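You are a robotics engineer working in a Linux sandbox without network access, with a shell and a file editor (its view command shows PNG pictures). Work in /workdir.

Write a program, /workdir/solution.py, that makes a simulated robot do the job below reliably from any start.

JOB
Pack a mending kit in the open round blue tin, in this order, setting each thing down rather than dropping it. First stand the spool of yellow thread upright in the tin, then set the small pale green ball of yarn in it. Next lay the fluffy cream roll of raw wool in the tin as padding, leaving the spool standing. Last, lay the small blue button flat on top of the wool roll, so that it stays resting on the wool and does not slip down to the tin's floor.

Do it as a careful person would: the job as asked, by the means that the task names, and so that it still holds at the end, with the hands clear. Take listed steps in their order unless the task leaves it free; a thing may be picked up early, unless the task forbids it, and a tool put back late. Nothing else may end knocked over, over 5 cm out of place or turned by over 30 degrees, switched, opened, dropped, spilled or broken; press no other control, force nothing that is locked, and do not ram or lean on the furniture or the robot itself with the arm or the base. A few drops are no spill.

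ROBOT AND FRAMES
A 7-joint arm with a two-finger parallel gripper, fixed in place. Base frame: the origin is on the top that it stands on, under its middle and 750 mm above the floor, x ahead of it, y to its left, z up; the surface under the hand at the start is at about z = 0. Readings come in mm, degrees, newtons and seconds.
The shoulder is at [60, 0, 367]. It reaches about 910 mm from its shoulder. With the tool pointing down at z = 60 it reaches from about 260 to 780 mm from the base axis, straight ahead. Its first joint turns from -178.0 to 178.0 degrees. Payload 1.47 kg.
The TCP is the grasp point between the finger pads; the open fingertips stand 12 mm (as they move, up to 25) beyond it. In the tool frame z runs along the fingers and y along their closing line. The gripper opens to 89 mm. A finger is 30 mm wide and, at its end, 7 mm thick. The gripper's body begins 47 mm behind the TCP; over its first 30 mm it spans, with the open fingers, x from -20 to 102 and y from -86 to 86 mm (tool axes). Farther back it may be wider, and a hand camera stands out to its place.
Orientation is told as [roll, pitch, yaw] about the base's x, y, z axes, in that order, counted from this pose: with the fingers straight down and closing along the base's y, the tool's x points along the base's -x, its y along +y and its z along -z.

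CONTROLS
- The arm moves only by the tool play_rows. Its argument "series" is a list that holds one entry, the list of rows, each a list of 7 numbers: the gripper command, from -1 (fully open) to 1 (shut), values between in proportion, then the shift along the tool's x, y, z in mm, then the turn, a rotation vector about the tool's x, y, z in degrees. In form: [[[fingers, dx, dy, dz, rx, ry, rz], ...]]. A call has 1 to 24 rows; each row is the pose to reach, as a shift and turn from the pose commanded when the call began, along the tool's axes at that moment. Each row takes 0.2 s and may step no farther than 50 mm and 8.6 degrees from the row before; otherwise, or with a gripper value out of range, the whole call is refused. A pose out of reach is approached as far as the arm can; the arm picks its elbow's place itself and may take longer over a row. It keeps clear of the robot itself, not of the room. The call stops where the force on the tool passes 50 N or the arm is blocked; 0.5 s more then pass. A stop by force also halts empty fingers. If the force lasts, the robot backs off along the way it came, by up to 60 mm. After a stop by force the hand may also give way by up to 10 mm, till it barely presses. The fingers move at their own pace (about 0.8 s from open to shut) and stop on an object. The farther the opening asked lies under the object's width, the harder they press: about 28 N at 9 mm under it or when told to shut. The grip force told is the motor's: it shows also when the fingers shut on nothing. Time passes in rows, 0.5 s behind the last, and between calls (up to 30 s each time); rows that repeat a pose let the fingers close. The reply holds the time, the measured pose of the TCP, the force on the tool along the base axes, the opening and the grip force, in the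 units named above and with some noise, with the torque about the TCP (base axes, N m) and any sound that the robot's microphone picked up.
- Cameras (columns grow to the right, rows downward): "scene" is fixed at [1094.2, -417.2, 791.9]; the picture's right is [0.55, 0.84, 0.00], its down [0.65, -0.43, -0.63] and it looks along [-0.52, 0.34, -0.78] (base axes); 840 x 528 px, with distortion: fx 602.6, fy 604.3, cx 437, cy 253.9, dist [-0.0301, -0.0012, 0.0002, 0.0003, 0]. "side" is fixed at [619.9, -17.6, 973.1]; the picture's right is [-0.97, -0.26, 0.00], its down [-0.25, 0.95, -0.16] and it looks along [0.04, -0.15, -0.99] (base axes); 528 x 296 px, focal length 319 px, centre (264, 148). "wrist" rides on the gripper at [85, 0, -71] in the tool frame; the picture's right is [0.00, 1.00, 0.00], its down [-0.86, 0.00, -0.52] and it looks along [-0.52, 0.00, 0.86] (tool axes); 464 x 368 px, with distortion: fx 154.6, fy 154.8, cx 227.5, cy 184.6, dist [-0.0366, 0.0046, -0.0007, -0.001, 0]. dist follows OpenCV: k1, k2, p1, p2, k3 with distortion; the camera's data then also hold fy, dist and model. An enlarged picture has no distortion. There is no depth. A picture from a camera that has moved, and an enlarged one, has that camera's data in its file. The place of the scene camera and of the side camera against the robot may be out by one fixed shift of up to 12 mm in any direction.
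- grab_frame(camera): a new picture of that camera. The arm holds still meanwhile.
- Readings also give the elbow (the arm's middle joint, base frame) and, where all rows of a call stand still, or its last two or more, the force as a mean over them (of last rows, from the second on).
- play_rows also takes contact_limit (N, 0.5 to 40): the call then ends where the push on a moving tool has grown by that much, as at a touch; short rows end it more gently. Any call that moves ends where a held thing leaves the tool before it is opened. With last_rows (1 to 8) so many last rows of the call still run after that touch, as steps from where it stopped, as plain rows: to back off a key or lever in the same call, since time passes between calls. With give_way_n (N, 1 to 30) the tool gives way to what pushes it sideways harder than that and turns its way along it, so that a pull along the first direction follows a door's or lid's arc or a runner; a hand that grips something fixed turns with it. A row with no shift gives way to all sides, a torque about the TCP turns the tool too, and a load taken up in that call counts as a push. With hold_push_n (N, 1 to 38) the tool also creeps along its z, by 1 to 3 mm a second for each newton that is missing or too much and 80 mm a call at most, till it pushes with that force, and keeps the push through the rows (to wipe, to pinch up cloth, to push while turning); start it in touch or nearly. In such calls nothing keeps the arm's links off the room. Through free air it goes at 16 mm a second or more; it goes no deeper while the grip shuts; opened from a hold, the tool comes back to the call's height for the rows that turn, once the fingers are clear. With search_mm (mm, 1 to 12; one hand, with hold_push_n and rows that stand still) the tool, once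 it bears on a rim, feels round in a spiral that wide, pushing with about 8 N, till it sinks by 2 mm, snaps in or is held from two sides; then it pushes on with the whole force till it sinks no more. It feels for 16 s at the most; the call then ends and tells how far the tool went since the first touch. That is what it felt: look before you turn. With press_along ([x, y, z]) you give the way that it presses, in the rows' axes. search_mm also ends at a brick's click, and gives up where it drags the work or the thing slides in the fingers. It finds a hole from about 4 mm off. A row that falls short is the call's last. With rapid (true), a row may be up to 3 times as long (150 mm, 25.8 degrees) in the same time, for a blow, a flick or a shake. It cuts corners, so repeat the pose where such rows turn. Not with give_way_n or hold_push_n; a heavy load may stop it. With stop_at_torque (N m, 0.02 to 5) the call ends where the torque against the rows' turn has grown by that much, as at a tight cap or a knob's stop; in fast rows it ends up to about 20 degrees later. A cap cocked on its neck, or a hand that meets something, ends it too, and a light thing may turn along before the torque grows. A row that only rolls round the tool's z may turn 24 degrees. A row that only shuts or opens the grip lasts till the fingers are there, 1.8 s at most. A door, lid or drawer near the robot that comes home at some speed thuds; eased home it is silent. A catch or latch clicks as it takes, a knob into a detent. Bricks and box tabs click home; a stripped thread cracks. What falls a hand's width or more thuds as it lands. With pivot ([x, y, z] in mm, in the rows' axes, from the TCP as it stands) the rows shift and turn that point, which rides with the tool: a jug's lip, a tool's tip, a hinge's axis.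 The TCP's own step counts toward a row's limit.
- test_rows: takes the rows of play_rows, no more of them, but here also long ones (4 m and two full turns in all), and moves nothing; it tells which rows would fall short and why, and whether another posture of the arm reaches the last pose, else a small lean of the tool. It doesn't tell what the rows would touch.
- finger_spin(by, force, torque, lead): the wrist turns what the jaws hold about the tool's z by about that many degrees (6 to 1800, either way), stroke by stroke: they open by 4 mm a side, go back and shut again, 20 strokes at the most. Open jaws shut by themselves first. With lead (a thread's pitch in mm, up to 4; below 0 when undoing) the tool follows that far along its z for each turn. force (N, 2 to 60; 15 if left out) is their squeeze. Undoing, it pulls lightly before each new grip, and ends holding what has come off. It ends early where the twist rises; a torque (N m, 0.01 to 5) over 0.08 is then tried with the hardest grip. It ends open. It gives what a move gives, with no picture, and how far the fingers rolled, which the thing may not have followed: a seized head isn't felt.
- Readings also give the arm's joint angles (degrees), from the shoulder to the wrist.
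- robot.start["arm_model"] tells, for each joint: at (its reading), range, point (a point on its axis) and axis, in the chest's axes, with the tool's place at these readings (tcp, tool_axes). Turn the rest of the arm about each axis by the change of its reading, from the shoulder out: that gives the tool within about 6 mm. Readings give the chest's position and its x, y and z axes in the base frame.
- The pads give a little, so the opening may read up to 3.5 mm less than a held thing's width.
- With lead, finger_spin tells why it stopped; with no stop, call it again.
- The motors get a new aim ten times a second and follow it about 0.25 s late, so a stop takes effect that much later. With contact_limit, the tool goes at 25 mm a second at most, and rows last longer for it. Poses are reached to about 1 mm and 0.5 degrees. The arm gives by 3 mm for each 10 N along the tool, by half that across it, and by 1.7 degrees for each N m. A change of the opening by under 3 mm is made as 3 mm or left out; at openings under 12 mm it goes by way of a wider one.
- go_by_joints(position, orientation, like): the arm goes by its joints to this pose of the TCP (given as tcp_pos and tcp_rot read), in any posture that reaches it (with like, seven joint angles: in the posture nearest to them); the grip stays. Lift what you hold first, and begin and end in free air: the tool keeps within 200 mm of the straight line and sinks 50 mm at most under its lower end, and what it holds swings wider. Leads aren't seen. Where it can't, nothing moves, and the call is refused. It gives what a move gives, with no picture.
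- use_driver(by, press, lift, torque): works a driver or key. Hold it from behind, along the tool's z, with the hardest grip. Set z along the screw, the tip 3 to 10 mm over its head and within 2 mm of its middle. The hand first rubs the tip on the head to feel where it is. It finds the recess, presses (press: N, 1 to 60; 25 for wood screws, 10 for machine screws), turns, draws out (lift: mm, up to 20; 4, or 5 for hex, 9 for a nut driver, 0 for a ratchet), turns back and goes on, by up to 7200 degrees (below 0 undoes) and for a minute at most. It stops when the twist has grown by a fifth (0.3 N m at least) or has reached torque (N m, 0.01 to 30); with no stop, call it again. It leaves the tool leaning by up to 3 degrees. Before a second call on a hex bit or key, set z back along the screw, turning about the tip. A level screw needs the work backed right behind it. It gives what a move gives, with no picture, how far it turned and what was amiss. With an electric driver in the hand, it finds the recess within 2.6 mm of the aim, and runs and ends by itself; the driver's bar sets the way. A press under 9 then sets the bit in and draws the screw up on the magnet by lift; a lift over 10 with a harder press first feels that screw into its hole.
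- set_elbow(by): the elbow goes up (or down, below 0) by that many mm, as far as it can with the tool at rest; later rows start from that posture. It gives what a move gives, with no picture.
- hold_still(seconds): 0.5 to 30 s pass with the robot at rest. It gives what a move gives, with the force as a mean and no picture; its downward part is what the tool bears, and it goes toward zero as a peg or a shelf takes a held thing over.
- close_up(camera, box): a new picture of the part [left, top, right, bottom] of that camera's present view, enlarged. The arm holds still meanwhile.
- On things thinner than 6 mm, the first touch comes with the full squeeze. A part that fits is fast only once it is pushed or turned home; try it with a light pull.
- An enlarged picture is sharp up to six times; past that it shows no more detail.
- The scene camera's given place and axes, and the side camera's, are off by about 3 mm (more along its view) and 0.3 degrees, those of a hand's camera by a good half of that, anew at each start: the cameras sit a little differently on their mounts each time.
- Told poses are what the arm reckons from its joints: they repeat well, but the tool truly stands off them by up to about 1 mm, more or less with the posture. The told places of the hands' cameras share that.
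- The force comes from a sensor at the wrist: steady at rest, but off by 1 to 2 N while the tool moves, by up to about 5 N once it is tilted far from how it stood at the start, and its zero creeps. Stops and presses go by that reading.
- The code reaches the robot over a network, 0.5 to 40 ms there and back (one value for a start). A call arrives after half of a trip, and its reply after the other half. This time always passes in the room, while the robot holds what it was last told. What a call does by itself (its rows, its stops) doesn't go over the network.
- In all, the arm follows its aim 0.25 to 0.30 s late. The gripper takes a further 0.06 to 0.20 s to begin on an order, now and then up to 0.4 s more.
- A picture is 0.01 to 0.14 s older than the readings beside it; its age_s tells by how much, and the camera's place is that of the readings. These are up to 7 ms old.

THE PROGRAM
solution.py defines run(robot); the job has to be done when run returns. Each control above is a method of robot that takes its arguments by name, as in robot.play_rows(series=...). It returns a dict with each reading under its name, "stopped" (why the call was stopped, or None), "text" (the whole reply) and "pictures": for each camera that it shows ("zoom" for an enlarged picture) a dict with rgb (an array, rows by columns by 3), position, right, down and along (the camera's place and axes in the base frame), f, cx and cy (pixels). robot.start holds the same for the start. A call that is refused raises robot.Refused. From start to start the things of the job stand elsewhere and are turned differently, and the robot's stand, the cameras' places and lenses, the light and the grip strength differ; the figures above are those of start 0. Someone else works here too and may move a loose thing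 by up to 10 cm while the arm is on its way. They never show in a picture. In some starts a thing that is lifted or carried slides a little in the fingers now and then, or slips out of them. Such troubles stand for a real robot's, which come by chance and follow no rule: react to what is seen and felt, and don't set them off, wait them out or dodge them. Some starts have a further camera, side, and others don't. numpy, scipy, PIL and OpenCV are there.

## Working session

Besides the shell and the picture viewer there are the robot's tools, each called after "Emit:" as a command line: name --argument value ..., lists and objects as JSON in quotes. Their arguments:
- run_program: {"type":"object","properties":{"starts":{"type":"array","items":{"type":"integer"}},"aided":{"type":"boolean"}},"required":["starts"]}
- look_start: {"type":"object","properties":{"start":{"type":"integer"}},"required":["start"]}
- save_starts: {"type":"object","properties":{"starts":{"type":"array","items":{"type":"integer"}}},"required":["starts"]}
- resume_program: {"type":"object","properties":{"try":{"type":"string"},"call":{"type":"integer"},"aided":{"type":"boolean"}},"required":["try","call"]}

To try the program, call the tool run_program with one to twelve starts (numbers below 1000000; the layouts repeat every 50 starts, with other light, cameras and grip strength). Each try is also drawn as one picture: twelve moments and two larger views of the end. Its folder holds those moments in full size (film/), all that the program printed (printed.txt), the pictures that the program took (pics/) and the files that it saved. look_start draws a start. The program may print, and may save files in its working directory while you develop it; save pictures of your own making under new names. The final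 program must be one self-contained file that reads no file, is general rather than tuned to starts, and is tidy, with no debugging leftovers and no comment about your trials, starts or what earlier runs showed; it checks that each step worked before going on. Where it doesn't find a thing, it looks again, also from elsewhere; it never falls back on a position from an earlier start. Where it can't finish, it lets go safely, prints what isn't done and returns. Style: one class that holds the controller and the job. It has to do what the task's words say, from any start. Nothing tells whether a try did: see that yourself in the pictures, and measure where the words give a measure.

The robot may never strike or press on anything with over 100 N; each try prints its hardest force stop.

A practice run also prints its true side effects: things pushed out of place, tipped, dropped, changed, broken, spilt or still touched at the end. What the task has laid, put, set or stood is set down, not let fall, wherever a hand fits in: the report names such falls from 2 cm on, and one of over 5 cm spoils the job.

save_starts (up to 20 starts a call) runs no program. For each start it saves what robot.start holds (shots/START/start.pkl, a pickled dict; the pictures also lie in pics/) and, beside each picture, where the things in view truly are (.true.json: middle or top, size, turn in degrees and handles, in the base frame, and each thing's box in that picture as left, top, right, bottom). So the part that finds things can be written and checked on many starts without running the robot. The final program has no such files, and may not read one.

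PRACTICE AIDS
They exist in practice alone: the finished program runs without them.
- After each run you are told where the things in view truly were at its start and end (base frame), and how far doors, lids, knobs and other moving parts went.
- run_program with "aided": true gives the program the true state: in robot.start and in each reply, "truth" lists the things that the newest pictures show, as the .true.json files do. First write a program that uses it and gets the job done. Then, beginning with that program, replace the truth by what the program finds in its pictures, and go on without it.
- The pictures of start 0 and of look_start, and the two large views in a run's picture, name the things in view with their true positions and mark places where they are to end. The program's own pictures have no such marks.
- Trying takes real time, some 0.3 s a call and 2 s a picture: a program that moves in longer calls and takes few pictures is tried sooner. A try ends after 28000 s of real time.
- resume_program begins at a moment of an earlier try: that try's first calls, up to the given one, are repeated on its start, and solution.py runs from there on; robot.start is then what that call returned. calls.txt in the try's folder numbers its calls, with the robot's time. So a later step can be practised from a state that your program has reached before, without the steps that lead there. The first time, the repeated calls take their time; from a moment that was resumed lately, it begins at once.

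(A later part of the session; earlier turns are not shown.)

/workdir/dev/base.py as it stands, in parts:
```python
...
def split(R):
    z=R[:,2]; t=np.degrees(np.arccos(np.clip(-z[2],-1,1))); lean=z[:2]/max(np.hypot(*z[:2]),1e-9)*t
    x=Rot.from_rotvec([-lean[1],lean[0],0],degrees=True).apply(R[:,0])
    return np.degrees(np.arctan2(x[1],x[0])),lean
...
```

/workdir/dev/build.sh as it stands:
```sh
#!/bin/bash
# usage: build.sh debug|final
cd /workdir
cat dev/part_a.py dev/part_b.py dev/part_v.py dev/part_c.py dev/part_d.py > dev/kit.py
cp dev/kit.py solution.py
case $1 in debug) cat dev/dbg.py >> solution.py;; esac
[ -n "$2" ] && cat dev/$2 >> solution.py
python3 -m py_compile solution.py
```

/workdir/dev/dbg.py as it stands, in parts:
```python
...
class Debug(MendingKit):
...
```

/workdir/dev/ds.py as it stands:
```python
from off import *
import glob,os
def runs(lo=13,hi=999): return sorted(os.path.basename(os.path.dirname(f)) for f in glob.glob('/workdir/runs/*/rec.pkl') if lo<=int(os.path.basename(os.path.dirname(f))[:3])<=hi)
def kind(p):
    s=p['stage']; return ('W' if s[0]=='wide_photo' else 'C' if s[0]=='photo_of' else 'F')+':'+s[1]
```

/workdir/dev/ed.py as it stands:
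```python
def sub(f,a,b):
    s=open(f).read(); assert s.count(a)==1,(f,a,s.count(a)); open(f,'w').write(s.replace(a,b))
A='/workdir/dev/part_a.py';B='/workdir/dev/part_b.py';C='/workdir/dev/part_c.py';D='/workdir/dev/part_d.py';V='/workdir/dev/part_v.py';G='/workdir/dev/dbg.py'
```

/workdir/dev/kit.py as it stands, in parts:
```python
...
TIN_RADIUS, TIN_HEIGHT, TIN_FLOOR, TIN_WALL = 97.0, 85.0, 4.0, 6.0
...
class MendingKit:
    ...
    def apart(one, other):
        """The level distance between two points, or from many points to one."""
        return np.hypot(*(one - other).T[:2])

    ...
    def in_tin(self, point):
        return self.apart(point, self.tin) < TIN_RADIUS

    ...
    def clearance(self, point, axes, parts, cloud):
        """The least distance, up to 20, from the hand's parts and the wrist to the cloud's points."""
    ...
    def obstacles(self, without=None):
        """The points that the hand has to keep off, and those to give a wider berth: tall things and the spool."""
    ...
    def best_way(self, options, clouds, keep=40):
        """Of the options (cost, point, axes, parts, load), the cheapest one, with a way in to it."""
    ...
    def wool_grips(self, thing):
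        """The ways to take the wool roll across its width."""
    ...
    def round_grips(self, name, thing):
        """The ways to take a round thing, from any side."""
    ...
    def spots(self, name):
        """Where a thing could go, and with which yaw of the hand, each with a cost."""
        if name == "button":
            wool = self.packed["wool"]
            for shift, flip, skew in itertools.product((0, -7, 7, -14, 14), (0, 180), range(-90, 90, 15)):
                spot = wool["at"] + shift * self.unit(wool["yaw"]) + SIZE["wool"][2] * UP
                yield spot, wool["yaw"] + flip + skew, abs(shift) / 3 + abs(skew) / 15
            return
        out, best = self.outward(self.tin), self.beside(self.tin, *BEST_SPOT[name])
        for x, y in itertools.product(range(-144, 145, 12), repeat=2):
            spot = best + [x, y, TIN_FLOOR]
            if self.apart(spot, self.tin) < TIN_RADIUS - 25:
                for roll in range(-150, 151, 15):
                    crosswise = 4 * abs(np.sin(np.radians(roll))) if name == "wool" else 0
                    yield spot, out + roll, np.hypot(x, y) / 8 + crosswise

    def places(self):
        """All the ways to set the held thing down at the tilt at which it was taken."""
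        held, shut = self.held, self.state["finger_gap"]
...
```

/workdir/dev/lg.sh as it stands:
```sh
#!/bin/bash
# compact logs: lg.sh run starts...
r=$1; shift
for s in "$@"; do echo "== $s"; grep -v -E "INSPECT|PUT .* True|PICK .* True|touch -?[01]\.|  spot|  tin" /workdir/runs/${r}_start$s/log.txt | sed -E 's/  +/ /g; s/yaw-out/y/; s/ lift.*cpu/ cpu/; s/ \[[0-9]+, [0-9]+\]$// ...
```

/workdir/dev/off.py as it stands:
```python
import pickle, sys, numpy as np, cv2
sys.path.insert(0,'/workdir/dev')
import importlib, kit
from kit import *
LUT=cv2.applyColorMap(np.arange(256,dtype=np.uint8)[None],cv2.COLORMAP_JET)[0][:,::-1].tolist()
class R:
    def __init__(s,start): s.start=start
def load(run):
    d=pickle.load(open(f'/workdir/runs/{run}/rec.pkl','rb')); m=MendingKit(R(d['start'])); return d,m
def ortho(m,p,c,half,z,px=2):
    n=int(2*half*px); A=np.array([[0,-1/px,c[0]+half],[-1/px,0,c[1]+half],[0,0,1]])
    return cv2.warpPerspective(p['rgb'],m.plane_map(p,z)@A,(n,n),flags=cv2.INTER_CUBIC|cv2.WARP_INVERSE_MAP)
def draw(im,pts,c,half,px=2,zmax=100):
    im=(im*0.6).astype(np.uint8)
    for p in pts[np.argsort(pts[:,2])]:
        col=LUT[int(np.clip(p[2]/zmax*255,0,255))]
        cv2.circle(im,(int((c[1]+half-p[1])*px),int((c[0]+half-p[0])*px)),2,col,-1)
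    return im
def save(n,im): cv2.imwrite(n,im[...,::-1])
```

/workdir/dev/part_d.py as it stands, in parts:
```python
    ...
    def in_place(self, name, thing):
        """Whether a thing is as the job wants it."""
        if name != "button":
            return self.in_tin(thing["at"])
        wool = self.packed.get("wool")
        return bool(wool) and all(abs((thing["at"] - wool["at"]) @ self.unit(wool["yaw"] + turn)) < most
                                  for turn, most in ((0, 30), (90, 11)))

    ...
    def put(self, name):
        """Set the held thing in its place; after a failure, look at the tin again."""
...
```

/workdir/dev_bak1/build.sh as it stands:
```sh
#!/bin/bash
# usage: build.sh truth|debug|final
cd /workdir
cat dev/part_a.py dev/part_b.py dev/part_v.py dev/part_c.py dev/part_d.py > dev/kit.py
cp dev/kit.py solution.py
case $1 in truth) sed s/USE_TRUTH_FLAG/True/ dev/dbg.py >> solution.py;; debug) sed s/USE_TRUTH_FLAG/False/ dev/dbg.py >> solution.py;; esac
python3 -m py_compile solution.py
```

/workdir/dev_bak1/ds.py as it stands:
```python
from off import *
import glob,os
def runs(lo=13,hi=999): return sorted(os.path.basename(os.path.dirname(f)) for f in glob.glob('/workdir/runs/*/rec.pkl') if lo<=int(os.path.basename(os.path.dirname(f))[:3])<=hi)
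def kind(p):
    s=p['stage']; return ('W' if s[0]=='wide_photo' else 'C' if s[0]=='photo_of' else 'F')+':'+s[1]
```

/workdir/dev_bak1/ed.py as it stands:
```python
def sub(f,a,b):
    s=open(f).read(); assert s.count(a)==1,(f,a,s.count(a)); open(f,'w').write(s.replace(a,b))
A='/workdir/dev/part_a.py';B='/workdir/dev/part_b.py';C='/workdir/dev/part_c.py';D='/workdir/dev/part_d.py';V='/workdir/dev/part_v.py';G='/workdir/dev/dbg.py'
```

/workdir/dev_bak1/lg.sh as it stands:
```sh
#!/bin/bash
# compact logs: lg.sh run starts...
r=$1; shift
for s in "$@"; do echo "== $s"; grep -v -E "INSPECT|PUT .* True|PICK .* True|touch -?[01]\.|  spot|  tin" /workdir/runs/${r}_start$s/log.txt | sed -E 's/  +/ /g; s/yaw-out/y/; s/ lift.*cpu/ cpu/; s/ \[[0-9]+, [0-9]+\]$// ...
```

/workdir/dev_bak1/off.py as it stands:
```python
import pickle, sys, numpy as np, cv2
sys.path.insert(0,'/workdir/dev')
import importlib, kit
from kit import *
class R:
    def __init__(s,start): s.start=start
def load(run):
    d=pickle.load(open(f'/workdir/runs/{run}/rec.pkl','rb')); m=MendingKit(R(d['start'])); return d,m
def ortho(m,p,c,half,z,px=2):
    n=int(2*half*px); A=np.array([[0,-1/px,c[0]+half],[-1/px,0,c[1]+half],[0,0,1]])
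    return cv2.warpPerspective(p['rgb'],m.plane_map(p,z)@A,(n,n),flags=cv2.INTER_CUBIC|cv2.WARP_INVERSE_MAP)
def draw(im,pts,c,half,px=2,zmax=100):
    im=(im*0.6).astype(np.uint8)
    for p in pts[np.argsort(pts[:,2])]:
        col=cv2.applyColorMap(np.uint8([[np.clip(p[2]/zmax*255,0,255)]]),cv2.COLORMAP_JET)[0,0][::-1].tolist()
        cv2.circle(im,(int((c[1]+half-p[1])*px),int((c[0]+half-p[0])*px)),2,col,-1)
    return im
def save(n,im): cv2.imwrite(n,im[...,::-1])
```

```bash
cd /workdir; for s in 86 102; do echo == $s; grep -v -E "  spot|  tin" runs/030_start$s/log.txt | sed -E 's/  +/ /g; s/yaw-out/y/; s/ cpu.*//' | cut -c1-170 | head -48; done; N=14 dev/lg.sh 030 101 106 87
```

```text
== 86
21.4 lens error [-1.2 4.6]
37.2 way spool y 135 lean 38 gap 44 cost 10.1 total 11.1 least 7.7 spare 40 [663.4 462. 48.9] lift 40 back 70
74.6 PICK spool True gap 27.6 
74.6 way spool y -60 lean 38 gap 38 cost 6.4 total 6.4 least 8.6 spare 50 [427.6 436.4 52.9] lift 40 back 0
99.4 INSPECT []
99.4 way spool y -60 lean 38 gap 38 cost 6.4 total 6.4 least 8.6 spare 50 [428.2 436.4 52.9] lift 40 back 0
120.0 touch 0.4
123.4 PUT spool True [410.9 439.5 4. ] 
131.8 INSPECT ['spool']
149.5 way ball y 64 lean 32 gap 52 cost 2.4 total 4.4 least 5.5 spare 69 [280.3 648. 32. ] lift 40 back 0
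178.9 PICK ball True gap 24.0 
178.9 way ball y -100 lean 32 gap 47 cost 0.8 total 0.8 least 9.5 spare 119 [453.8 391.9 36. ] lift 40 back 0
204.8 touch 1.1
208.3 PUT ball True [457.1 387.1 4. ] 
218.5 INSPECT ['spool', 'ball']
248.7 way wool y -13 lean 42 gap 65 cost 5.2 total 6.1 least 13.9 spare 91 [682.6 394.8 29.8] lift 40 back 37
274.8 PICK wool True gap 42.4 
274.8 way wool y -86 lean 42 gap 52 cost 13.5 total 105.1 least -8.8 spare 169 [424.9 371.6 33.8] lift 40 back 0
274.8 PUT wool False None 
313.8 touch -0.1
324.3 INSPECT ['spool', 'ball']
338.4 way wool y -4 lean 25 gap 59 cost 6.3 total 7.0 least 14.4 spare 71 [679.3 386.8 33.8] lift 40 back 70
360.1 PICK wool True gap 38.0 
360.1 way wool y -88 lean 24 gap 49 cost 8.9 total 66.6 least -4.2 spare 105 [467.8 447.4 37.8] lift 40 back 0
360.1 PUT wool False None 
392.4 touch 0.4
402.9 INSPECT ['spool', 'ball']
417.8 way wool y 8 lean 43 gap 65 cost 8.2 total 8.6 least 16.5 spare 83 [694.2 392.1 33.6] lift 40 back 37
442.8 PICK wool True gap 40.4 
442.8 way wool y 135 lean 42 gap 50 cost 12.2 total 96.6 least -6.9 spare 67 [389.1 384.1 37.6] lift 40 back 35
442.8 PUT wool False None 
478.9 touch -0.2
489.6 INSPECT ['spool', 'ball']
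505.0 way wool y -15 lean 16 gap 65 cost 6.2 total 6.7 least 14.4 spare 60 [665.3 380.4 29.2] lift 40 back 70
528.3 PICK wool True gap 40.0 
528.3 way wool y 79 lean 16 gap 50 cost 9.1 total 91.2 least -11.4 spare 114 [481.9 441.3 33.2] lift 40 back 0
528.3 PUT wool False None 
566.3 touch 1.0
576.6 INSPECT ['spool', 'ball']
591.3 way wool y -32 lean 36 gap 73 cost 5.4 total 6.7 least 15.1 spare 69 [688.4 390.8 30.2] lift 14 back 120
616.3 PICK wool True gap 43.6 
616.3 way wool y 46 lean 36 gap 54 cost 6.6 total 107.5 least -5.8 spare 177 [459. 459.4 34.2] lift 40 back 0
616.3 PUT wool False None 
654.2 touch 0.9
665.4 INSPECT ['spool', 'ball']
680.9 way wool y -19 lean 36 gap 59 cost 6.8 total 8.4 least 13.6 spare 70 [698.4 392.5 30.2] lift 14 back 120
705.8 PICK wool True gap 38.8 
705.8 way wool y -86 lean 36 gap 49 cost 8.9 total 68.2 least -5.7 spare 95 [479.6 437.5 34.2] lift 40 back 0
== 102
21.0 lens error [-1.6 -1.8]
36.9 way spool y 0 lean 32 gap 44 cost 2.1 total 2.2 least 8.5 spare 15 [711.5 479.9 42.3] lift 40 back 0
53.3 PICK spool False gap 44.1 
71.8 way spool y 0 lean 51 gap 44 cost 35.4 total 166.4 least -12.5 spare 1 [782.1 439.8 45.1] lift 40 back 37
71.8 PICK spool False gap 44.1 
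90.0 way spool y 0 lean 51 gap 44 cost 35.4 total 168.2 least -12.6 spare 1 [782.3 439.9 45.1] lift 40 back 37
90.0 PICK spool False gap 44.1 
107.9 way spool y 0 lean 51 gap 44 cost 35.4 total 170.9 least -12.6 spare 1 [782.3 439.8 45.1] lift 40 back 37
107.9 PICK spool False gap 44.1 
125.3 way spool y 8 lean 51 gap 44 cost 35.4 total 163.1 least -12.0 spare 1 [784.2 436.8 45.1] lift 40 back 37
125.3 PICK spool False gap 44.1 
144.5 way spool y 0 lean 51 gap 44 cost 35.4 total 166.7 least -12.3 spare 1 [782.3 439.7 45.1] lift 40 back 37
144.5 PICK spool False gap 44.1 
162.3 way spool y 0 lean 51 gap 44 cost 35.4 total 168.6 least -12.7 spare 1 [782.1 439.9 45.1] lift 40 back 37
162.3 PICK spool False gap 44.1 
== 101
21.0 lens error [0. 1.]
36.9 way spool y 144 lean 42 gap 44 cost 8.6 total 8.9 least 10.8 spare 14 [711.6 470.3 41.3] cpu 8.2
73.8 way spool y -110 lean 42 gap 38 cost 3.4 total 10.0 least 3.8 spare 133 [439.3 474.7 45.3] cpu 10.9
146.2 way ball y 72 lean 0 gap 52 cost 0.4 total 7.6 least 2.4 spare 14 [322.9 652.3 27.9] cpu 8.0
250.5 way wool y -15 lean 0 gap 49 cost 3.3 total 7.1 least 4.7 spare 84 [496.5 458.2 30. ] cpu 19.4
== 106
34.1 lens error [0. 2.9]
76.4 way spool y 85 lean 28 gap 38 cost 0.7 total 0.8 least 8.0 spare 155 [378.1 458.4 46.8] cpu 1.7
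132.1 way ball y 64 lean 28 gap 52 cost 1.9 total 9.9 least 2.1 spare 71 [277.5 644.3 32. ] cpu 8.5
247.1 way wool y 1 lean 0 gap 49 cost 1.7 total 1.9 least 7.9 spare 128 [446.8 442.9 30. ] cpu 14.3
303.7 way button y -128 lean 33 gap 34 cost 5.5 total 8.2 least 10.6 spare 29 [679. 421.8 29.1] cpu 5.2
336.7 way button y -132 lean 33 gap 32 cost 7.7 total 7.9 least 7.8 spare 211 [439.3 428.7 54.1] cpu 0.6
351.9 way button y -133 lean 33 gap 32 cost 7.7 total 8.2 least 7.2 spare 212 [439.4 429. 54.1] cpu 0.7
== 87
21.3 lens error [-0.4 0.7]
38.0 way spool y -8 lean 32 gap 44 cost 3.2 total 6.0 least 7.3 spare 27 [703.5 469.6 46.6] cpu 8.7
123.2 way ball y -112 lean 6 gap 52 cost 0.7 total 8.7 least 2.1 spare 23 [324.2 651.1 29.3] cpu 7.5
257.6 way wool y -15 lean 8 gap 49 cost 3.8 total 7.2 least 5.4 spare 108 [502.2 460.9 31.8] cpu 17.3
333.0 way button y -32 lean 0 gap 34 cost 0.2 total 2.3 least 5.4 spare 10 [597.9 458.9 25. ] cpu 9.3
```

```bash
cd /workdir/dev; cat > z7.py <<'E'
from ds import *
d,m=load('030_start102')
maps=[c for c in d['calls'] if c[0]=='map']; c=maps[1]
m.tin=np.array([520,430,0.]); m.clutter=c[4]; thing=c[2]; print(thing)
way=m.best_way(m.round_grips('spool',thing),m.obstacles())
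clouds=m.obstacles(); pts=np.vstack(clouds)
for i,part in enumerate(way['parts']):
    cl=np.array([m.clearance(way['point'],way['axes'],part[None],p[None]) for p in pts[m.apart(pts,thing['at'])<130]])
    if cl.min()<5: print(i,part.round(0),cl.min().round(1),pts[m.apart(pts,thing['at'])<130][cl.argmin()].round())
print(way['corners'].round(),way['least'])
a=d['pics'][c[3]]['rgb']; b=d['pics'][c[3]+1]['rgb']
o=draw(ortho(m,d['pics'][c[3]],thing['at'],150,0,1.25),m.clutter,thing['at'],150,1.25,200)
d2,_=load('030_start86'); e=[p for p in d2['pics'] if kind(p)=='C:inspect'][-1]['rgb']
def pad(q):
    im=np.zeros((376,464,3),np.uint8); q=q[:376,:464]; im[:q.shape[0],:q.shape[1]]=q; return im
save('m1.png',np.hstack([pad(x) for x in (a,b,o,e)]))
E
timeout 300 python3 z7.py
```

```text
{'at': array([803.44316447, 452.82582941,   0.        ]), 'yaw': np.float64(0.0), 'sure': np.True_}
2 [  0.  28. -33.   8.   5.  10.   6.] -1.0 [787. 412.  70.]
11 [ 91.   0. -81.   5.   4.   5.  11.] -12.5 [777. 435. 171.]
12 [ 72.   0. -95.   0.   0.   0.  11.] -3.7 [761. 431. 164.]
[[782. 440.  45.]
 [782. 440.  85.]
 [748. 448.  96.]
 [748. 448. 250.]] -12.497550964355469
```

View /workdir/dev/m1.png

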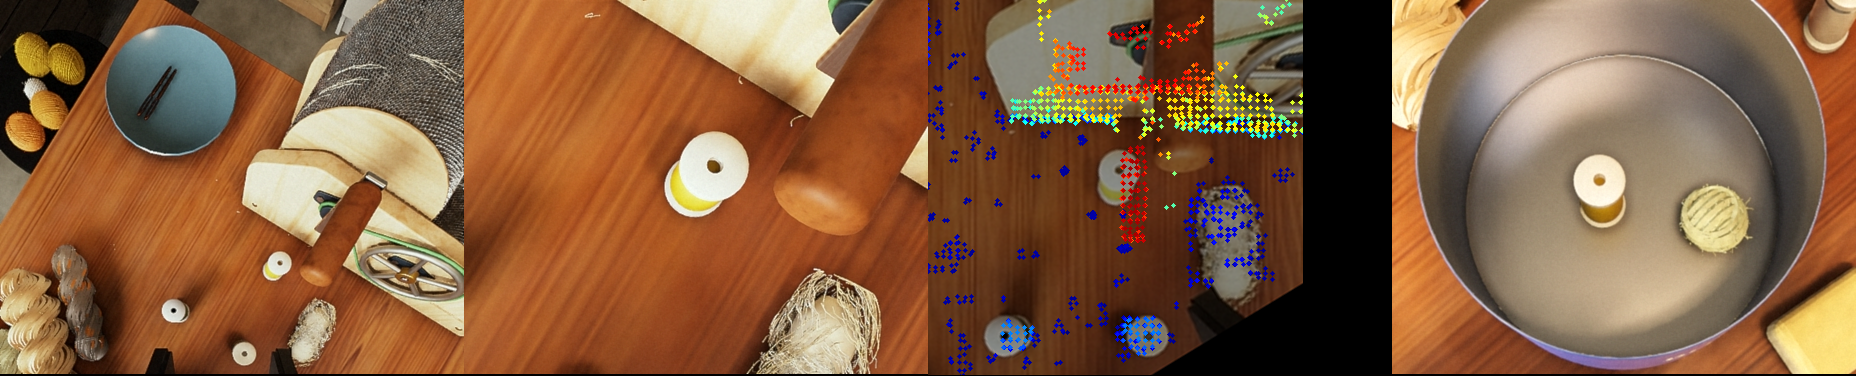

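```bash
cd /workdir/dev; cat > z8.py <<'E'
import re,glob,numpy as np
rows=[]
for f in sorted(glob.glob('/workdir/runs/0[23]*/log.txt')):
    log=open(f).read().split('\n')
    t=[re.search(r'tin pic \S+ 20 \[\s*([-\d.]+)\s+([-\d.]+)',l) for l in log]; t=[[float(g[1]),float(g[2])] for g in t if g]
    if not t: continue
    tin=np.mean(t,0); put={}; way={}; last=None
    for l in log:
        g=re.match(r'[\d.]+ way (\w+) yaw-out (\S+) lean (\S+) gap \S+ cost (\S+) total (\S+) least (\S+)',l)
        if g: last=g
        g=re.match(r'([\d.]+) PUT (\w+) True \[\s*([-\d.]+)\s+([-\d.]+)',l)
        if g: put[g[2]]=np.array([float(g[3]),float(g[4])])-tin; way[g[2]]=[float(x) for x in last.groups()[2:]]
    if 'wool' in put: rows.append((f.split('/')[3],round(np.hypot(*put['spool'])),round(np.hypot(*put['ball'])),round(np.hypot(*(put['spool']-put['ball']))),way['spool'][0],way['spool'][3],way['ball'][3],way['wool'][0],way['wool'][2],way['wool'][3]))
print(len(rows)); a=np.array([r[1:] for r in rows]); print('rs rb d  slean sleast bleast wlean wtotal wleast'); print(np.percentile(a,[0,10,50,90,100],axis=0).round(1))
for r in sorted(rows,key=lambda r:r[-1])[:8]: print(r)
print(); 
for r in sorted(rows,key=lambda r:r[5])[:6]: print(r)
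E
python3 z8.py; grep -n -E "STOP|SHORT" ../runs/030_start101/log.txt; grep -E "  tin" ../runs/030_start101/log.txt | cut -c1-80
```

```text
61
rs rb d  slean sleast bleast wlean wtotal wleast
[[ 49.   37.   88.    0.    1.    7.6   0.    0.3  -2.2]
 [ 50.   38.   95.   18.    4.    8.4   0.    1.8   3.2]
 [ 58.   55.  110.   32.    9.2   9.5   8.    3.6   7. ]
 [ 68.   56.  114.   45.   13.2  11.8  30.   12.   10.4]
 [ 70.   57.  127.   54.   13.3  11.8  42.   28.1  12.1]]
('030_start82', 49, 46, 96, 36.0, 13.3, 10.8, 36.0, 28.1, -2.2)
('030_start105', 58, 39, 96, 28.0, 8.0, 11.8, 24.0, 20.0, -0.1)
('021_start28', 50, 53, 103, 36.0, 12.8, 8.8, 16.0, 12.5, 2.0)
('028_start56', 49, 56, 104, 0.0, 10.1, 9.5, 0.0, 11.0, 2.5)
('020_start24', 49, 39, 88, 36.0, 13.3, 11.8, 24.0, 14.0, 2.9)
('023_start70', 58, 57, 114, 39.0, 13.2, 7.7, 42.0, 15.8, 2.9)
('022_start38', 58, 47, 104, 24.0, 8.2, 10.8, 30.0, 12.0, 3.2)
('027_start55', 58, 39, 96, 24.0, 8.3, 11.8, 24.0, 13.4, 3.6)

('028_start59', 70, 48, 110, 54.0, 1.0, 11.1, 0.0, 1.8, 8.6)
('027_start88', 70, 39, 100, 54.0, 2.4, 11.8, 42.0, 5.5, 4.3)
('023_start81', 70, 57, 127, 45.0, 3.0, 9.4, 8.0, 1.2, 7.9)
('028_start53', 58, 39, 96, 54.0, 3.1, 11.8, 16.0, 5.5, 6.1)
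('029_start72', 58, 55, 112, 38.0, 3.3, 9.5, 16.0, 4.2, 5.9)
('030_start101', 59, 38, 97, 42.0, 3.8, 11.8, 0.0, 7.1, 4.7)
0.0   tin pic None 450 [466.2 432.1   0. ] err None
0.0   tin pic None 450 [469.5 432.8   0. ] err None
7.3   tin pic 0 260 [470.2 430.9   0. ] err None
12.2   tin pic 1 20 [470.5 430.4   0. ] err None
21.0   tin pic 2 20 [469.3 432.    0. ] err None
98.7   tin pic 13 110 [472.9 426.    0. ] err None
122.4   tin pic 14 130 [470.7 431.9   0. ] err None
185.4   tin pic 26 110 [469.7 433.    0. ] err None
207.2   tin pic 27 130 [470.7 431.7   0. ] err None
276.4   tin pic 39 110 [471.9 432.    0. ] err None
296.8   tin pic 40 130 [470.7 433.    0. ] err None
341.5   tin pic 52 110 [472.3 433.5   0. ] err None
361.4   tin pic 53 130 [470.8 432.8   0. ] err None
```

```bash
cd /workdir/dev; export OMP_NUM_THREADS=1 OPENBLAS_NUM_THREADS=1; cat > z9.py <<'E'
# cache the planned grips of recorded runs
from ds import *
import re
from multiprocessing import Pool
def one(r):
    d,m=load(r); log=open(f'/workdir/runs/{r}/log.txt').read().split('\n')
    t=[re.search(r'tin pic \S+ 20 \[\s*([-\d.]+)\s+([-\d.]+)',l) for l in log]; t=[[float(g[1]),float(g[2]),0] for g in t if g]
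    m.tin=np.mean(t,0); out={}
    for name in ('spool','ball','wool'):
        c=[c for c in d['calls'] if c[0]=='map' and c[1]==name]
        if not c: return None
        c=c[0] if name=='wool' else c[-1]; m.clutter=c[4]
        w=m.best_way(m.wool_grips(c[2]) if name=='wool' else m.round_grips(name,c[2]),m.obstacles())
        if not w: return None
        out[name]=(w,c[4])
    return r,m.tin,out
with Pool(2) as P: res=[x for x in P.map(one,[r for r in runs(23)],1) if x]
pickle.dump(res,open('grips.pkl','wb')); print(len(res))
E
timeout 575 python3 z9.py
```

```text
44
```

```bash
cd /workdir/dev; export OMP_NUM_THREADS=1 OPENBLAS_NUM_THREADS=1; cat > z10.py <<'E'
from ds import *
from multiprocessing import Pool
data=pickle.load(open('grips.pkl','rb'))
class M(MendingKit):
    def spots(self,name):
        for spot,yaw,cost in super().spots(name):
            if name!='wool': cost+=min(max(0,self.R-self.apart(spot,self.tin))**2/self.K,self.cap)
            yield spot,yaw,cost
def one(a):
    (r,tin,g),(Rr,K,cap)=a
    m=M(R({})); m.R,m.K,m.cap=Rr,K,cap; m.tin=tin; row=[]
    for name,gap in (('spool',27.6),('ball',24),('wool',40)):
        m.held,m.clutter=g[name]; m.state={'finger_gap':gap}
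        w=m.best_way(m.places(),m.obstacles(),keep=15)
        m.packed[name]=dict(at=w['spot'],yaw=w['yaw']); row+=[m.held['tilt'],m.apart(w['spot'],tin),w['least']]
    return row
sel=[d for d in data if d[2]['wool'][0]['tilt']>=16 or abs(d[2]['spool'][0]['tilt'])>40 or d[2]['spool'][0]['tilt']<0]
print(len(sel))
with Pool(2) as P:
    for v in eval(sys.argv[1]):
        a=np.array(P.map(one,[(d,v) for d in sel],1)); print(v)
        for d,row in zip(sel,a): print(' ',d[0],row.round(1).tolist())
E
timeout 1500 python3 z10.py "[(0,30,0),(58,30,12)]"
```

```text
29
(0, 30, 0)
  023_start30 [-42.0, 68.0, 5.5, 32.0, 54.9, 9.4, 0.0, 20.0, 8.3]
  023_start50 [-48.0, 71.1, 4.2, 12.0, 54.9, 7.6, 30.0, 20.0, 6.7]
  023_start54 [42.0, 58.2, 12.8, -12.0, 54.9, 7.7, 8.0, 29.9, 6.7]
  023_start70 [39.0, 58.2, 13.2, 12.0, 54.9, 7.7, 42.0, 37.0, 5.6]
  023_start75 [42.0, 49.9, 12.3, 28.0, 54.9, 8.4, 16.0, 29.9, 7.1]
  023_start81 [-48.0, 66.8, 5.0, 32.0, 54.9, 9.4, 8.0, 29.9, 6.6]
  023_start83 [45.0, 50.0, 8.6, 36.0, 54.9, 9.0, 0.0, 29.9, 5.8]
  023_start89 [45.0, 58.2, 12.4, 32.0, 54.9, 9.4, 16.0, 29.9, 8.9]
  027_start55 [24.0, 58.2, 8.3, 0.0, 38.3, 11.8, 24.0, 37.0, 1.1]
  027_start57 [32.0, 58.2, 7.4, 0.0, 38.3, 11.8, 24.0, 37.0, 3.8]
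  027_start67 [28.0, 58.2, 7.9, 28.0, 54.9, 8.4, 30.0, 29.6, 6.3]
  027_start70 [39.0, 58.2, 13.2, 32.0, 54.9, 9.4, 42.0, 37.0, 5.6]
  027_start73 [18.0, 58.2, 9.2, 32.0, 54.9, 9.4, 42.0, 29.6, 4.1]
  027_start88 [54.0, 70.6, 2.4, 0.0, 38.3, 11.8, 42.0, 29.9, 4.3]
  028_start53 [54.0, 58.2, 3.1, 0.0, 38.3, 11.8, 16.0, 37.0, 6.1]
  028_start59 [54.0, 71.8, 1.1, 6.0, 46.3, 11.1, 0.0, 30.2, 8.1]
  028_start60 [-23.0, 58.2, 8.4, -6.0, 45.7, 10.8, 0.0, 37.0, 5.5]
  028_start62 [54.0, 65.8, 4.1, 32.0, 54.9, 9.5, 0.0, 29.2, 7.5]
  028_start65 [51.0, 66.4, 4.8, 32.0, 54.9, 9.4, 0.0, 29.6, 7.8]
  029_start66 [-28.0, 68.4, 7.2, 28.0, 54.9, 8.6, 0.0, 20.0, 8.1]
  029_start68 [-28.0, 58.2, 7.4, 0.0, 38.3, 11.8, 0.0, 29.9, 8.0]
  029_start72 [-38.0, 58.2, 3.3, 32.0, 54.9, 9.5, 16.0, 29.2, 5.8]
  029_start74 [39.0, 49.4, 12.9, 36.0, 54.9, 9.0, 24.0, 29.6, 6.6]
  029_start80 [-38.0, 68.0, 6.0, -6.0, 45.7, 10.8, 0.0, 29.9, 8.0]
  030_start101 [-42.0, 58.8, 3.8, 0.0, 38.3, 11.8, 0.0, 37.0, 4.3]
  030_start104 [42.0, 58.2, 12.8, 12.0, 54.9, 7.7, 8.0, 29.9, 6.7]
  030_start105 [28.0, 58.2, 8.0, 0.0, 38.3, 11.8, 24.0, 37.0, 1.1]
  030_start82 [36.0, 49.4, 13.3, 6.0, 45.7, 10.8, 36.0, 29.6, -1.0]
  030_start86 [-38.0, 15.0, 8.6, 32.0, 54.9, 9.5, 42.0, 51.2, -6.6]
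(58, 30, 12)
  023_start30 [-42.0, 68.0, 5.5, 32.0, 54.9, 9.4, 0.0, 20.0, 8.3]
  023_start50 [-48.0, 71.1, 4.2, 12.0, 54.9, 7.6, 30.0, 20.0, 6.7]
  023_start54 [42.0, 58.2, 12.8, -12.0, 54.9, 7.7, 8.0, 29.9, 6.7]
  023_start70 [39.0, 58.2, 13.2, 12.0, 54.9, 7.7, 42.0, 37.0, 5.6]
  023_start75 [42.0, 58.2, 6.1, 28.0, 54.9, 8.4, 16.0, 29.9, 7.1]
  023_start81 [-48.0, 66.8, 5.0, 32.0, 54.9, 9.4, 8.0, 29.9, 6.6]
  023_start83 [45.0, 58.2, 6.4, 36.0, 54.9, 9.0, 0.0, 29.9, 8.0]
  023_start89 [45.0, 58.2, 12.4, 32.0, 54.9, 9.4, 16.0, 29.9, 8.9]
  027_start55 [24.0, 58.2, 8.3, 0.0, 45.7, 6.5, 24.0, 37.0, 6.2]
  027_start57 [32.0, 58.2, 7.4, 0.0, 45.7, 6.5, 24.0, 37.0, 5.9]
  027_start67 [28.0, 58.2, 7.9, 28.0, 54.9, 8.4, 30.0, 29.6, 6.3]
  027_start70 [39.0, 58.2, 13.2, 32.0, 54.9, 9.4, 42.0, 37.0, 5.6]
  027_start73 [18.0, 58.2, 9.2, 32.0, 54.9, 9.4, 42.0, 29.6, 4.1]
  027_start88 [54.0, 70.6, 2.4, 0.0, 45.7, 6.5, 42.0, 29.9, 6.5]
  028_start53 [54.0, 58.2, 3.1, 0.0, 45.7, 6.5, 16.0, 37.0, 5.5]
  028_start59 [54.0, 71.8, 1.1, 6.0, 54.9, 3.6, 0.0, 20.0, 8.1]
  028_start60 [-23.0, 58.2, 8.4, -6.0, 54.9, 3.4, 0.0, 29.6, 7.8]
  028_start62 [54.0, 65.8, 4.1, 32.0, 54.9, 9.5, 0.0, 29.2, 7.5]
  028_start65 [51.0, 66.4, 4.8, 32.0, 54.9, 9.4, 0.0, 29.6, 7.8]
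  029_start66 [-28.0, 68.4, 7.2, 28.0, 54.9, 8.6, 0.0, 20.0, 8.1]
  029_start68 [-28.0, 58.2, 7.4, 0.0, 45.7, 6.5, 0.0, 37.0, 5.5]
  029_start72 [-38.0, 58.2, 3.3, 32.0, 54.9, 9.5, 16.0, 29.2, 5.8]
  029_start74 [39.0, 58.2, 6.2, 36.0, 54.9, 9.0, 24.0, 29.6, 6.6]
  029_start80 [-38.0, 68.0, 6.0, -6.0, 54.9, 3.4, 0.0, 20.0, 8.3]
  030_start101 [-42.0, 58.8, 3.8, 0.0, 45.8, 6.5, 0.0, 37.0, 4.3]
  030_start104 [42.0, 58.2, 12.8, 12.0, 54.9, 7.7, 8.0, 29.9, 6.7]
  030_start105 [28.0, 58.2, 8.0, 0.0, 45.7, 6.5, 24.0, 37.0, 6.2]
  030_start82 [36.0, 58.2, 6.6, 6.0, 54.9, 3.4, 36.0, 29.6, 8.1]
  030_start86 [-38.0, 71.6, 5.4, 32.0, 54.9, 9.5, 42.0, 36.9, 5.6]
```

```bash
cd /workdir/dev; export OMP_NUM_THREADS=1 OPENBLAS_NUM_THREADS=1; python3 - <<'E'
from ed import *
def anyf(a,b):
    for f in (A,B,C,D,V):
        if a in open(f).read(): return sub(f,a,b)
    raise SystemExit('missing: '+a)
anyf('''            if self.apart(spot, self.tin) < TIN_RADIUS - 25:
                for roll in range(-150, 151, 15):
                    crosswise = 4 * abs(np.sin(np.radians(roll))) if name == "wool" else 0
                    yield spot, out + roll, np.hypot(x, y) / 8 + crosswise
''','''            if self.apart(spot, self.tin) < TIN_RADIUS - 25:
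                # The wool needs a lane through the middle, which the spool and the ball have to leave free.
                in_lane = min(max(0, 57 - self.apart(spot, self.tin)) ** 2 / 40, 12)
                for roll in range(-150, 151, 15):
                    crosswise = 4 * abs(np.sin(np.radians(roll)))
                    yield spot, out + roll, np.hypot(x, y) / 8 + (crosswise if name == "wool" else in_lane)
''')
anyf('''        """Whether a thing is as the job wants it."""
        if name != "button":
''','''        """Whether a thing is as the job wants it, and the spool leaves room for what follows it."""
        if name == "spool" and "ball" not in self.packed and self.apart(thing["at"], self.tin) < 40:
            return False
        if name != "button":
''')
E
./build.sh debug; timeout 570 python3 z10.py "[(0,30,0)]" | awk '{print}' | python3 -c "
import sys,re,numpy as np
a=np.array([eval(l[l.index('['):]) for l in sys.stdin if '[' in l]); print(np.percentile(a,[0,10,50],axis=0).round(1))"
cat > exp5.py <<'E'

_spots=Debug.spots
def spots(s,name):
    first=name=='spool' and not s.in_tin(s.held['point'])
    for spot,yaw,cost in _spots(s,name):
        if not first or s.apart(spot,s.tin)<20: yield spot,yaw,cost
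Debug.spots=spots
E
./build.sh debug exp5.py
```

```text
[[-48.   58.2   1.1 -12.   45.7   6.5   0.   20.    4.1]
 [-42.   58.2   3.3  -1.2  45.7   6.5   0.   27.4   5.5]
 [ 32.   58.2   6.4  12.   54.9   9.   16.   29.9   6.5]]
```

Emit:
run_program --starts '[86,13]' --aided true

```text
start 86: the program ran to its end; ended at 428 s after 233 calls; force stops 0; side effects: none; picture: runs/031_start86/film.png
truly, at the start (base frame, mm): thread spool middle [678.0, 460.0, 22.0], turned 7.0 degrees; bobbin tin middle [420.0, 430.0, 43.0], turned 0.0 degrees; small green yarn ball middle [272.0, 649.0, 14.0]; roll of raw wool middle [678.0, 393.0, 11.0], turned 30.0 degrees; button middle [413.0, 288.0, 2.0], turned -167.0 degrees; waxing sponge middle [470.0, 290.0, 14.0]; sanding block middle [320.0, 290.0, 15.0], turned 4.0 degrees; wide shed stick middle [385.0, 195.0, 4.0], turned 0.0 degrees; thread spool middle [590.0, 435.0, 22.0], turned 0.0 degrees; thread spool middle [590.0, 535.0, 22.0], turned 80.0 degrees; white skein middle [318.0, 597.0, 19.0]; thick straw skein middle [444.0, 633.0, 27.0]; small red skein middle [413.0, 639.0, 8.0]; licker-in roller middle [828.0, 336.0, 79.0], turned to 0.0 degrees (shut 0.0, open 360.0)
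truly, at the end (base frame, mm): thread spool middle [371.0, 452.0, 26.0], turned 107.0 degrees; bobbin tin middle [420.0, 430.0, 43.0], turned 0.0 degrees; small green yarn ball middle [457.0, 388.0, 18.0]; roll of raw wool middle [447.0, 453.0, 15.0], turned 60.0 degrees; button middle [448.0, 453.0, 27.0], turned 111.0 degrees; sanding block middle [320.0, 290.0, 15.0], turned 4.0 degrees; wide shed stick middle [385.0, 195.0, 4.0], turned 0.0 degrees; waxing sponge middle [470.0, 290.0, 14.0]; warp thread middle [78.0, 425.0, 23.0]; warp thread middle [73.0, 426.0, 23.0]; warp thread middle [67.0, 428.0, 23.0]; warp thread middle [63.0, 429.0, 23.0]; white skein middle [318.0, 597.0, 19.0]; warp thread middle [57.0, 430.0, 23.0]; warp thread middle [52.0, 432.0, 23.0]; thread spool middle [590.0, 435.0, 22.0], turned 0.0 degrees
truly, parts that move: licker-in roller turns from 0 (shut) to 360 (open) degrees: 0 at the start, 0 to 0 on the way, 0 at the end; drum carder crank turns from 0 (shut) to 360 (open) degrees: 0 at the start, 0 to 0 on the way, 0 at the end

start 13: the program ran to its end; ended at 382 s after 222 calls; force stops 0; side effects: none; picture: runs/031_start13/film.png
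truly, at the start (base frame, mm): thread spool middle [618.0, 485.0, 22.0], turned 40.0 degrees; bobbin tin middle [420.0, 430.0, 43.0], turned 0.0 degrees; small green yarn ball middle [272.0, 649.0, 14.0]; roll of raw wool middle [659.0, 243.0, 11.0], turned -13.0 degrees; button middle [672.0, 448.0, 2.0], turned 49.0 degrees; sanding block middle [320.0, 290.0, 15.0], turned 4.0 degrees; white skein middle [318.0, 597.0, 19.0]; warp thread middle [78.0, 425.0, 23.0]; warp thread middle [73.0, 426.0, 23.0]; warp thread middle [67.0, 428.0, 23.0]; waxing sponge middle [470.0, 290.0, 14.0]; warp thread middle [63.0, 429.0, 23.0]; warp thread middle [57.0, 430.0, 23.0]; thick straw skein middle [444.0, 633.0, 27.0]; warp thread middle [52.0, 432.0, 23.0]; warp thread middle [46.0, 433.0, 23.0]
truly, at the end (base frame, mm): thread spool middle [375.0, 451.0, 26.0], turned -33.0 degrees; bobbin tin middle [420.0, 430.0, 43.0], turned 0.0 degrees; small green yarn ball middle [458.0, 387.0, 18.0]; roll of raw wool middle [446.0, 444.0, 15.0], turned 50.0 degrees; button middle [440.0, 433.0, 27.0], turned -24.0 degrees; sanding block middle [320.0, 290.0, 15.0], turned 4.0 degrees; wide shed stick middle [385.0, 195.0, 4.0], turned 0.0 degrees; waxing sponge middle [470.0, 290.0, 14.0]; warp thread middle [78.0, 425.0, 23.0]; warp thread middle [73.0, 426.0, 23.0]; warp thread middle [67.0, 428.0, 23.0]; warp thread middle [63.0, 429.0, 23.0]; white skein middle [318.0, 597.0, 19.0]; warp thread middle [57.0, 430.0, 23.0]; thread spool middle [590.0, 435.0, 22.0], turned 0.0 degrees; warp thread middle [52.0, 432.0, 23.0]
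truly, parts that move: licker-in roller turns from 0 (shut) to 360 (open) degrees: 0 at the start, 0 to 0 on the way, 0 at the end; drum carder crank turns from 0 (shut) to 360 (open) degrees: 0 at the start, 0 to 0 on the way, 0 at the end
```

```bash
cd /workdir; N=14 dev/lg.sh 031 86 13; grep -E "INSPECT|PUT|PICK" runs/031_start86/log.txt | cut -c1-120 | head -8; dev/build.sh debug; cp dev/part_*.py dev_bak3/
```

```text
== 86
20.9 lens error [-1.4 4.6]
35.9 way spool y 135 lean 38 gap 44 cost 10.1 total 11.3 least 8.2 spare 40 [663.3 461.7 48.9] cpu 6.3
68.7 way spool y -60 lean 38 gap 38 cost 18.4 total 18.4 least 8.7 spare 50 [427.4 436.5 52.9] cpu 0.5
78.1 SLIDE spool [ 5.6 0.9 30.3] -> [ 4.6 -1.6 31.6] tilt 0 0 gap 27.6 tcp [495.7 447. 177.1]
88.1 way spool y -60 lean 38 gap 38 cost 18.4 total 18.4 least 8.6 spare 51 [427.9 435.9 52.9] cpu 0.4
204.2 way ball y 64 lean 24 gap 52 cost 1.5 total 8.1 least 2.7 spare 64 [280.6 647.6 31.8] cpu 4.0
228.2 MOVED ball [272, 649, 14] [275, 652, 14] None tcp [280.4, 647.8, 31.8]
290.2 way wool y -14 lean 42 gap 65 cost 5.2 total 5.7 least 14.7 spare 91 [683.1 394.3 29.8] cpu 2.1
313.8 way wool y 0 lean 42 gap 52 cost 2.2 total 13.1 least 5.6 spare 219 [448.6 458. 33.8] cpu 9.9
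330.1 SLIDE wool [-16.3 0. 10.5] -> [-16.4 0.8 11.3] tilt 4 0 gap 41.6 tcp [449.4 458. 159.4]
363.6 way button y 104 lean 24 gap 30 cost 3.0 total 5.7 least 5.0 spare 218 [415.9 291.3 28.9] cpu 10.5
397.8 MOVED button [413, 289, 2] [415, 292, 2] 0 tcp [416.2, 290.6, 29.4]
== 13
20.4 lens error [-1.9 -1.1]
35.7 way spool y -40 lean 12 gap 44 cost 0.5 total 0.7 least 7.8 spare 17 [616.9 483.9 44.6] cpu 1.9
57.2 way spool y -47 lean 12 gap 38 cost 17.4 total 17.4 least 16.4 spare 189 [408. 438.8 48.6] cpu 0.2
164.1 way ball y 64 lean 36 gap 52 cost 3.0 total 10.0 least 2.5 spare 72 [278.1 646.4 31.9] cpu 4.2
271.5 way wool y 1 lean 8 gap 49 cost 1.7 total 2.1 least 7.4 spare 159 [446. 442.9 31.8] cpu 9.5
321.8 way button y 120 lean 33 gap 34 cost 5.4 total 23.9 least 2.2 spare 6 [671.7 447.6 29.1] cpu 2.1
351.3 way button y 33 lean 33 gap 32 cost 7.1 total 7.7 least 7.1 spare 18 [439.6 432.8 54.1] cpu 0.4
68.7 PICK spool True gap 27.6 ([678.0, 461.0, 34.0], 6.0, 1)
88.1 INSPECT []
107.9 PUT spool True [410.6 439.    4. ] ([412.0, 440.0, 26.0], -176.0, 0)
116.5 INSPECT []
147.0 PICK spool True gap 27.2 ([413.0, 440.0, 38.0], -177.0, 1)
161.0 INSPECT []
181.5 PUT spool True [374.6 450.8   4. ] ([371.0, 452.0, 26.0], 107.0, 0)
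189.7 INSPECT ['spool']
```

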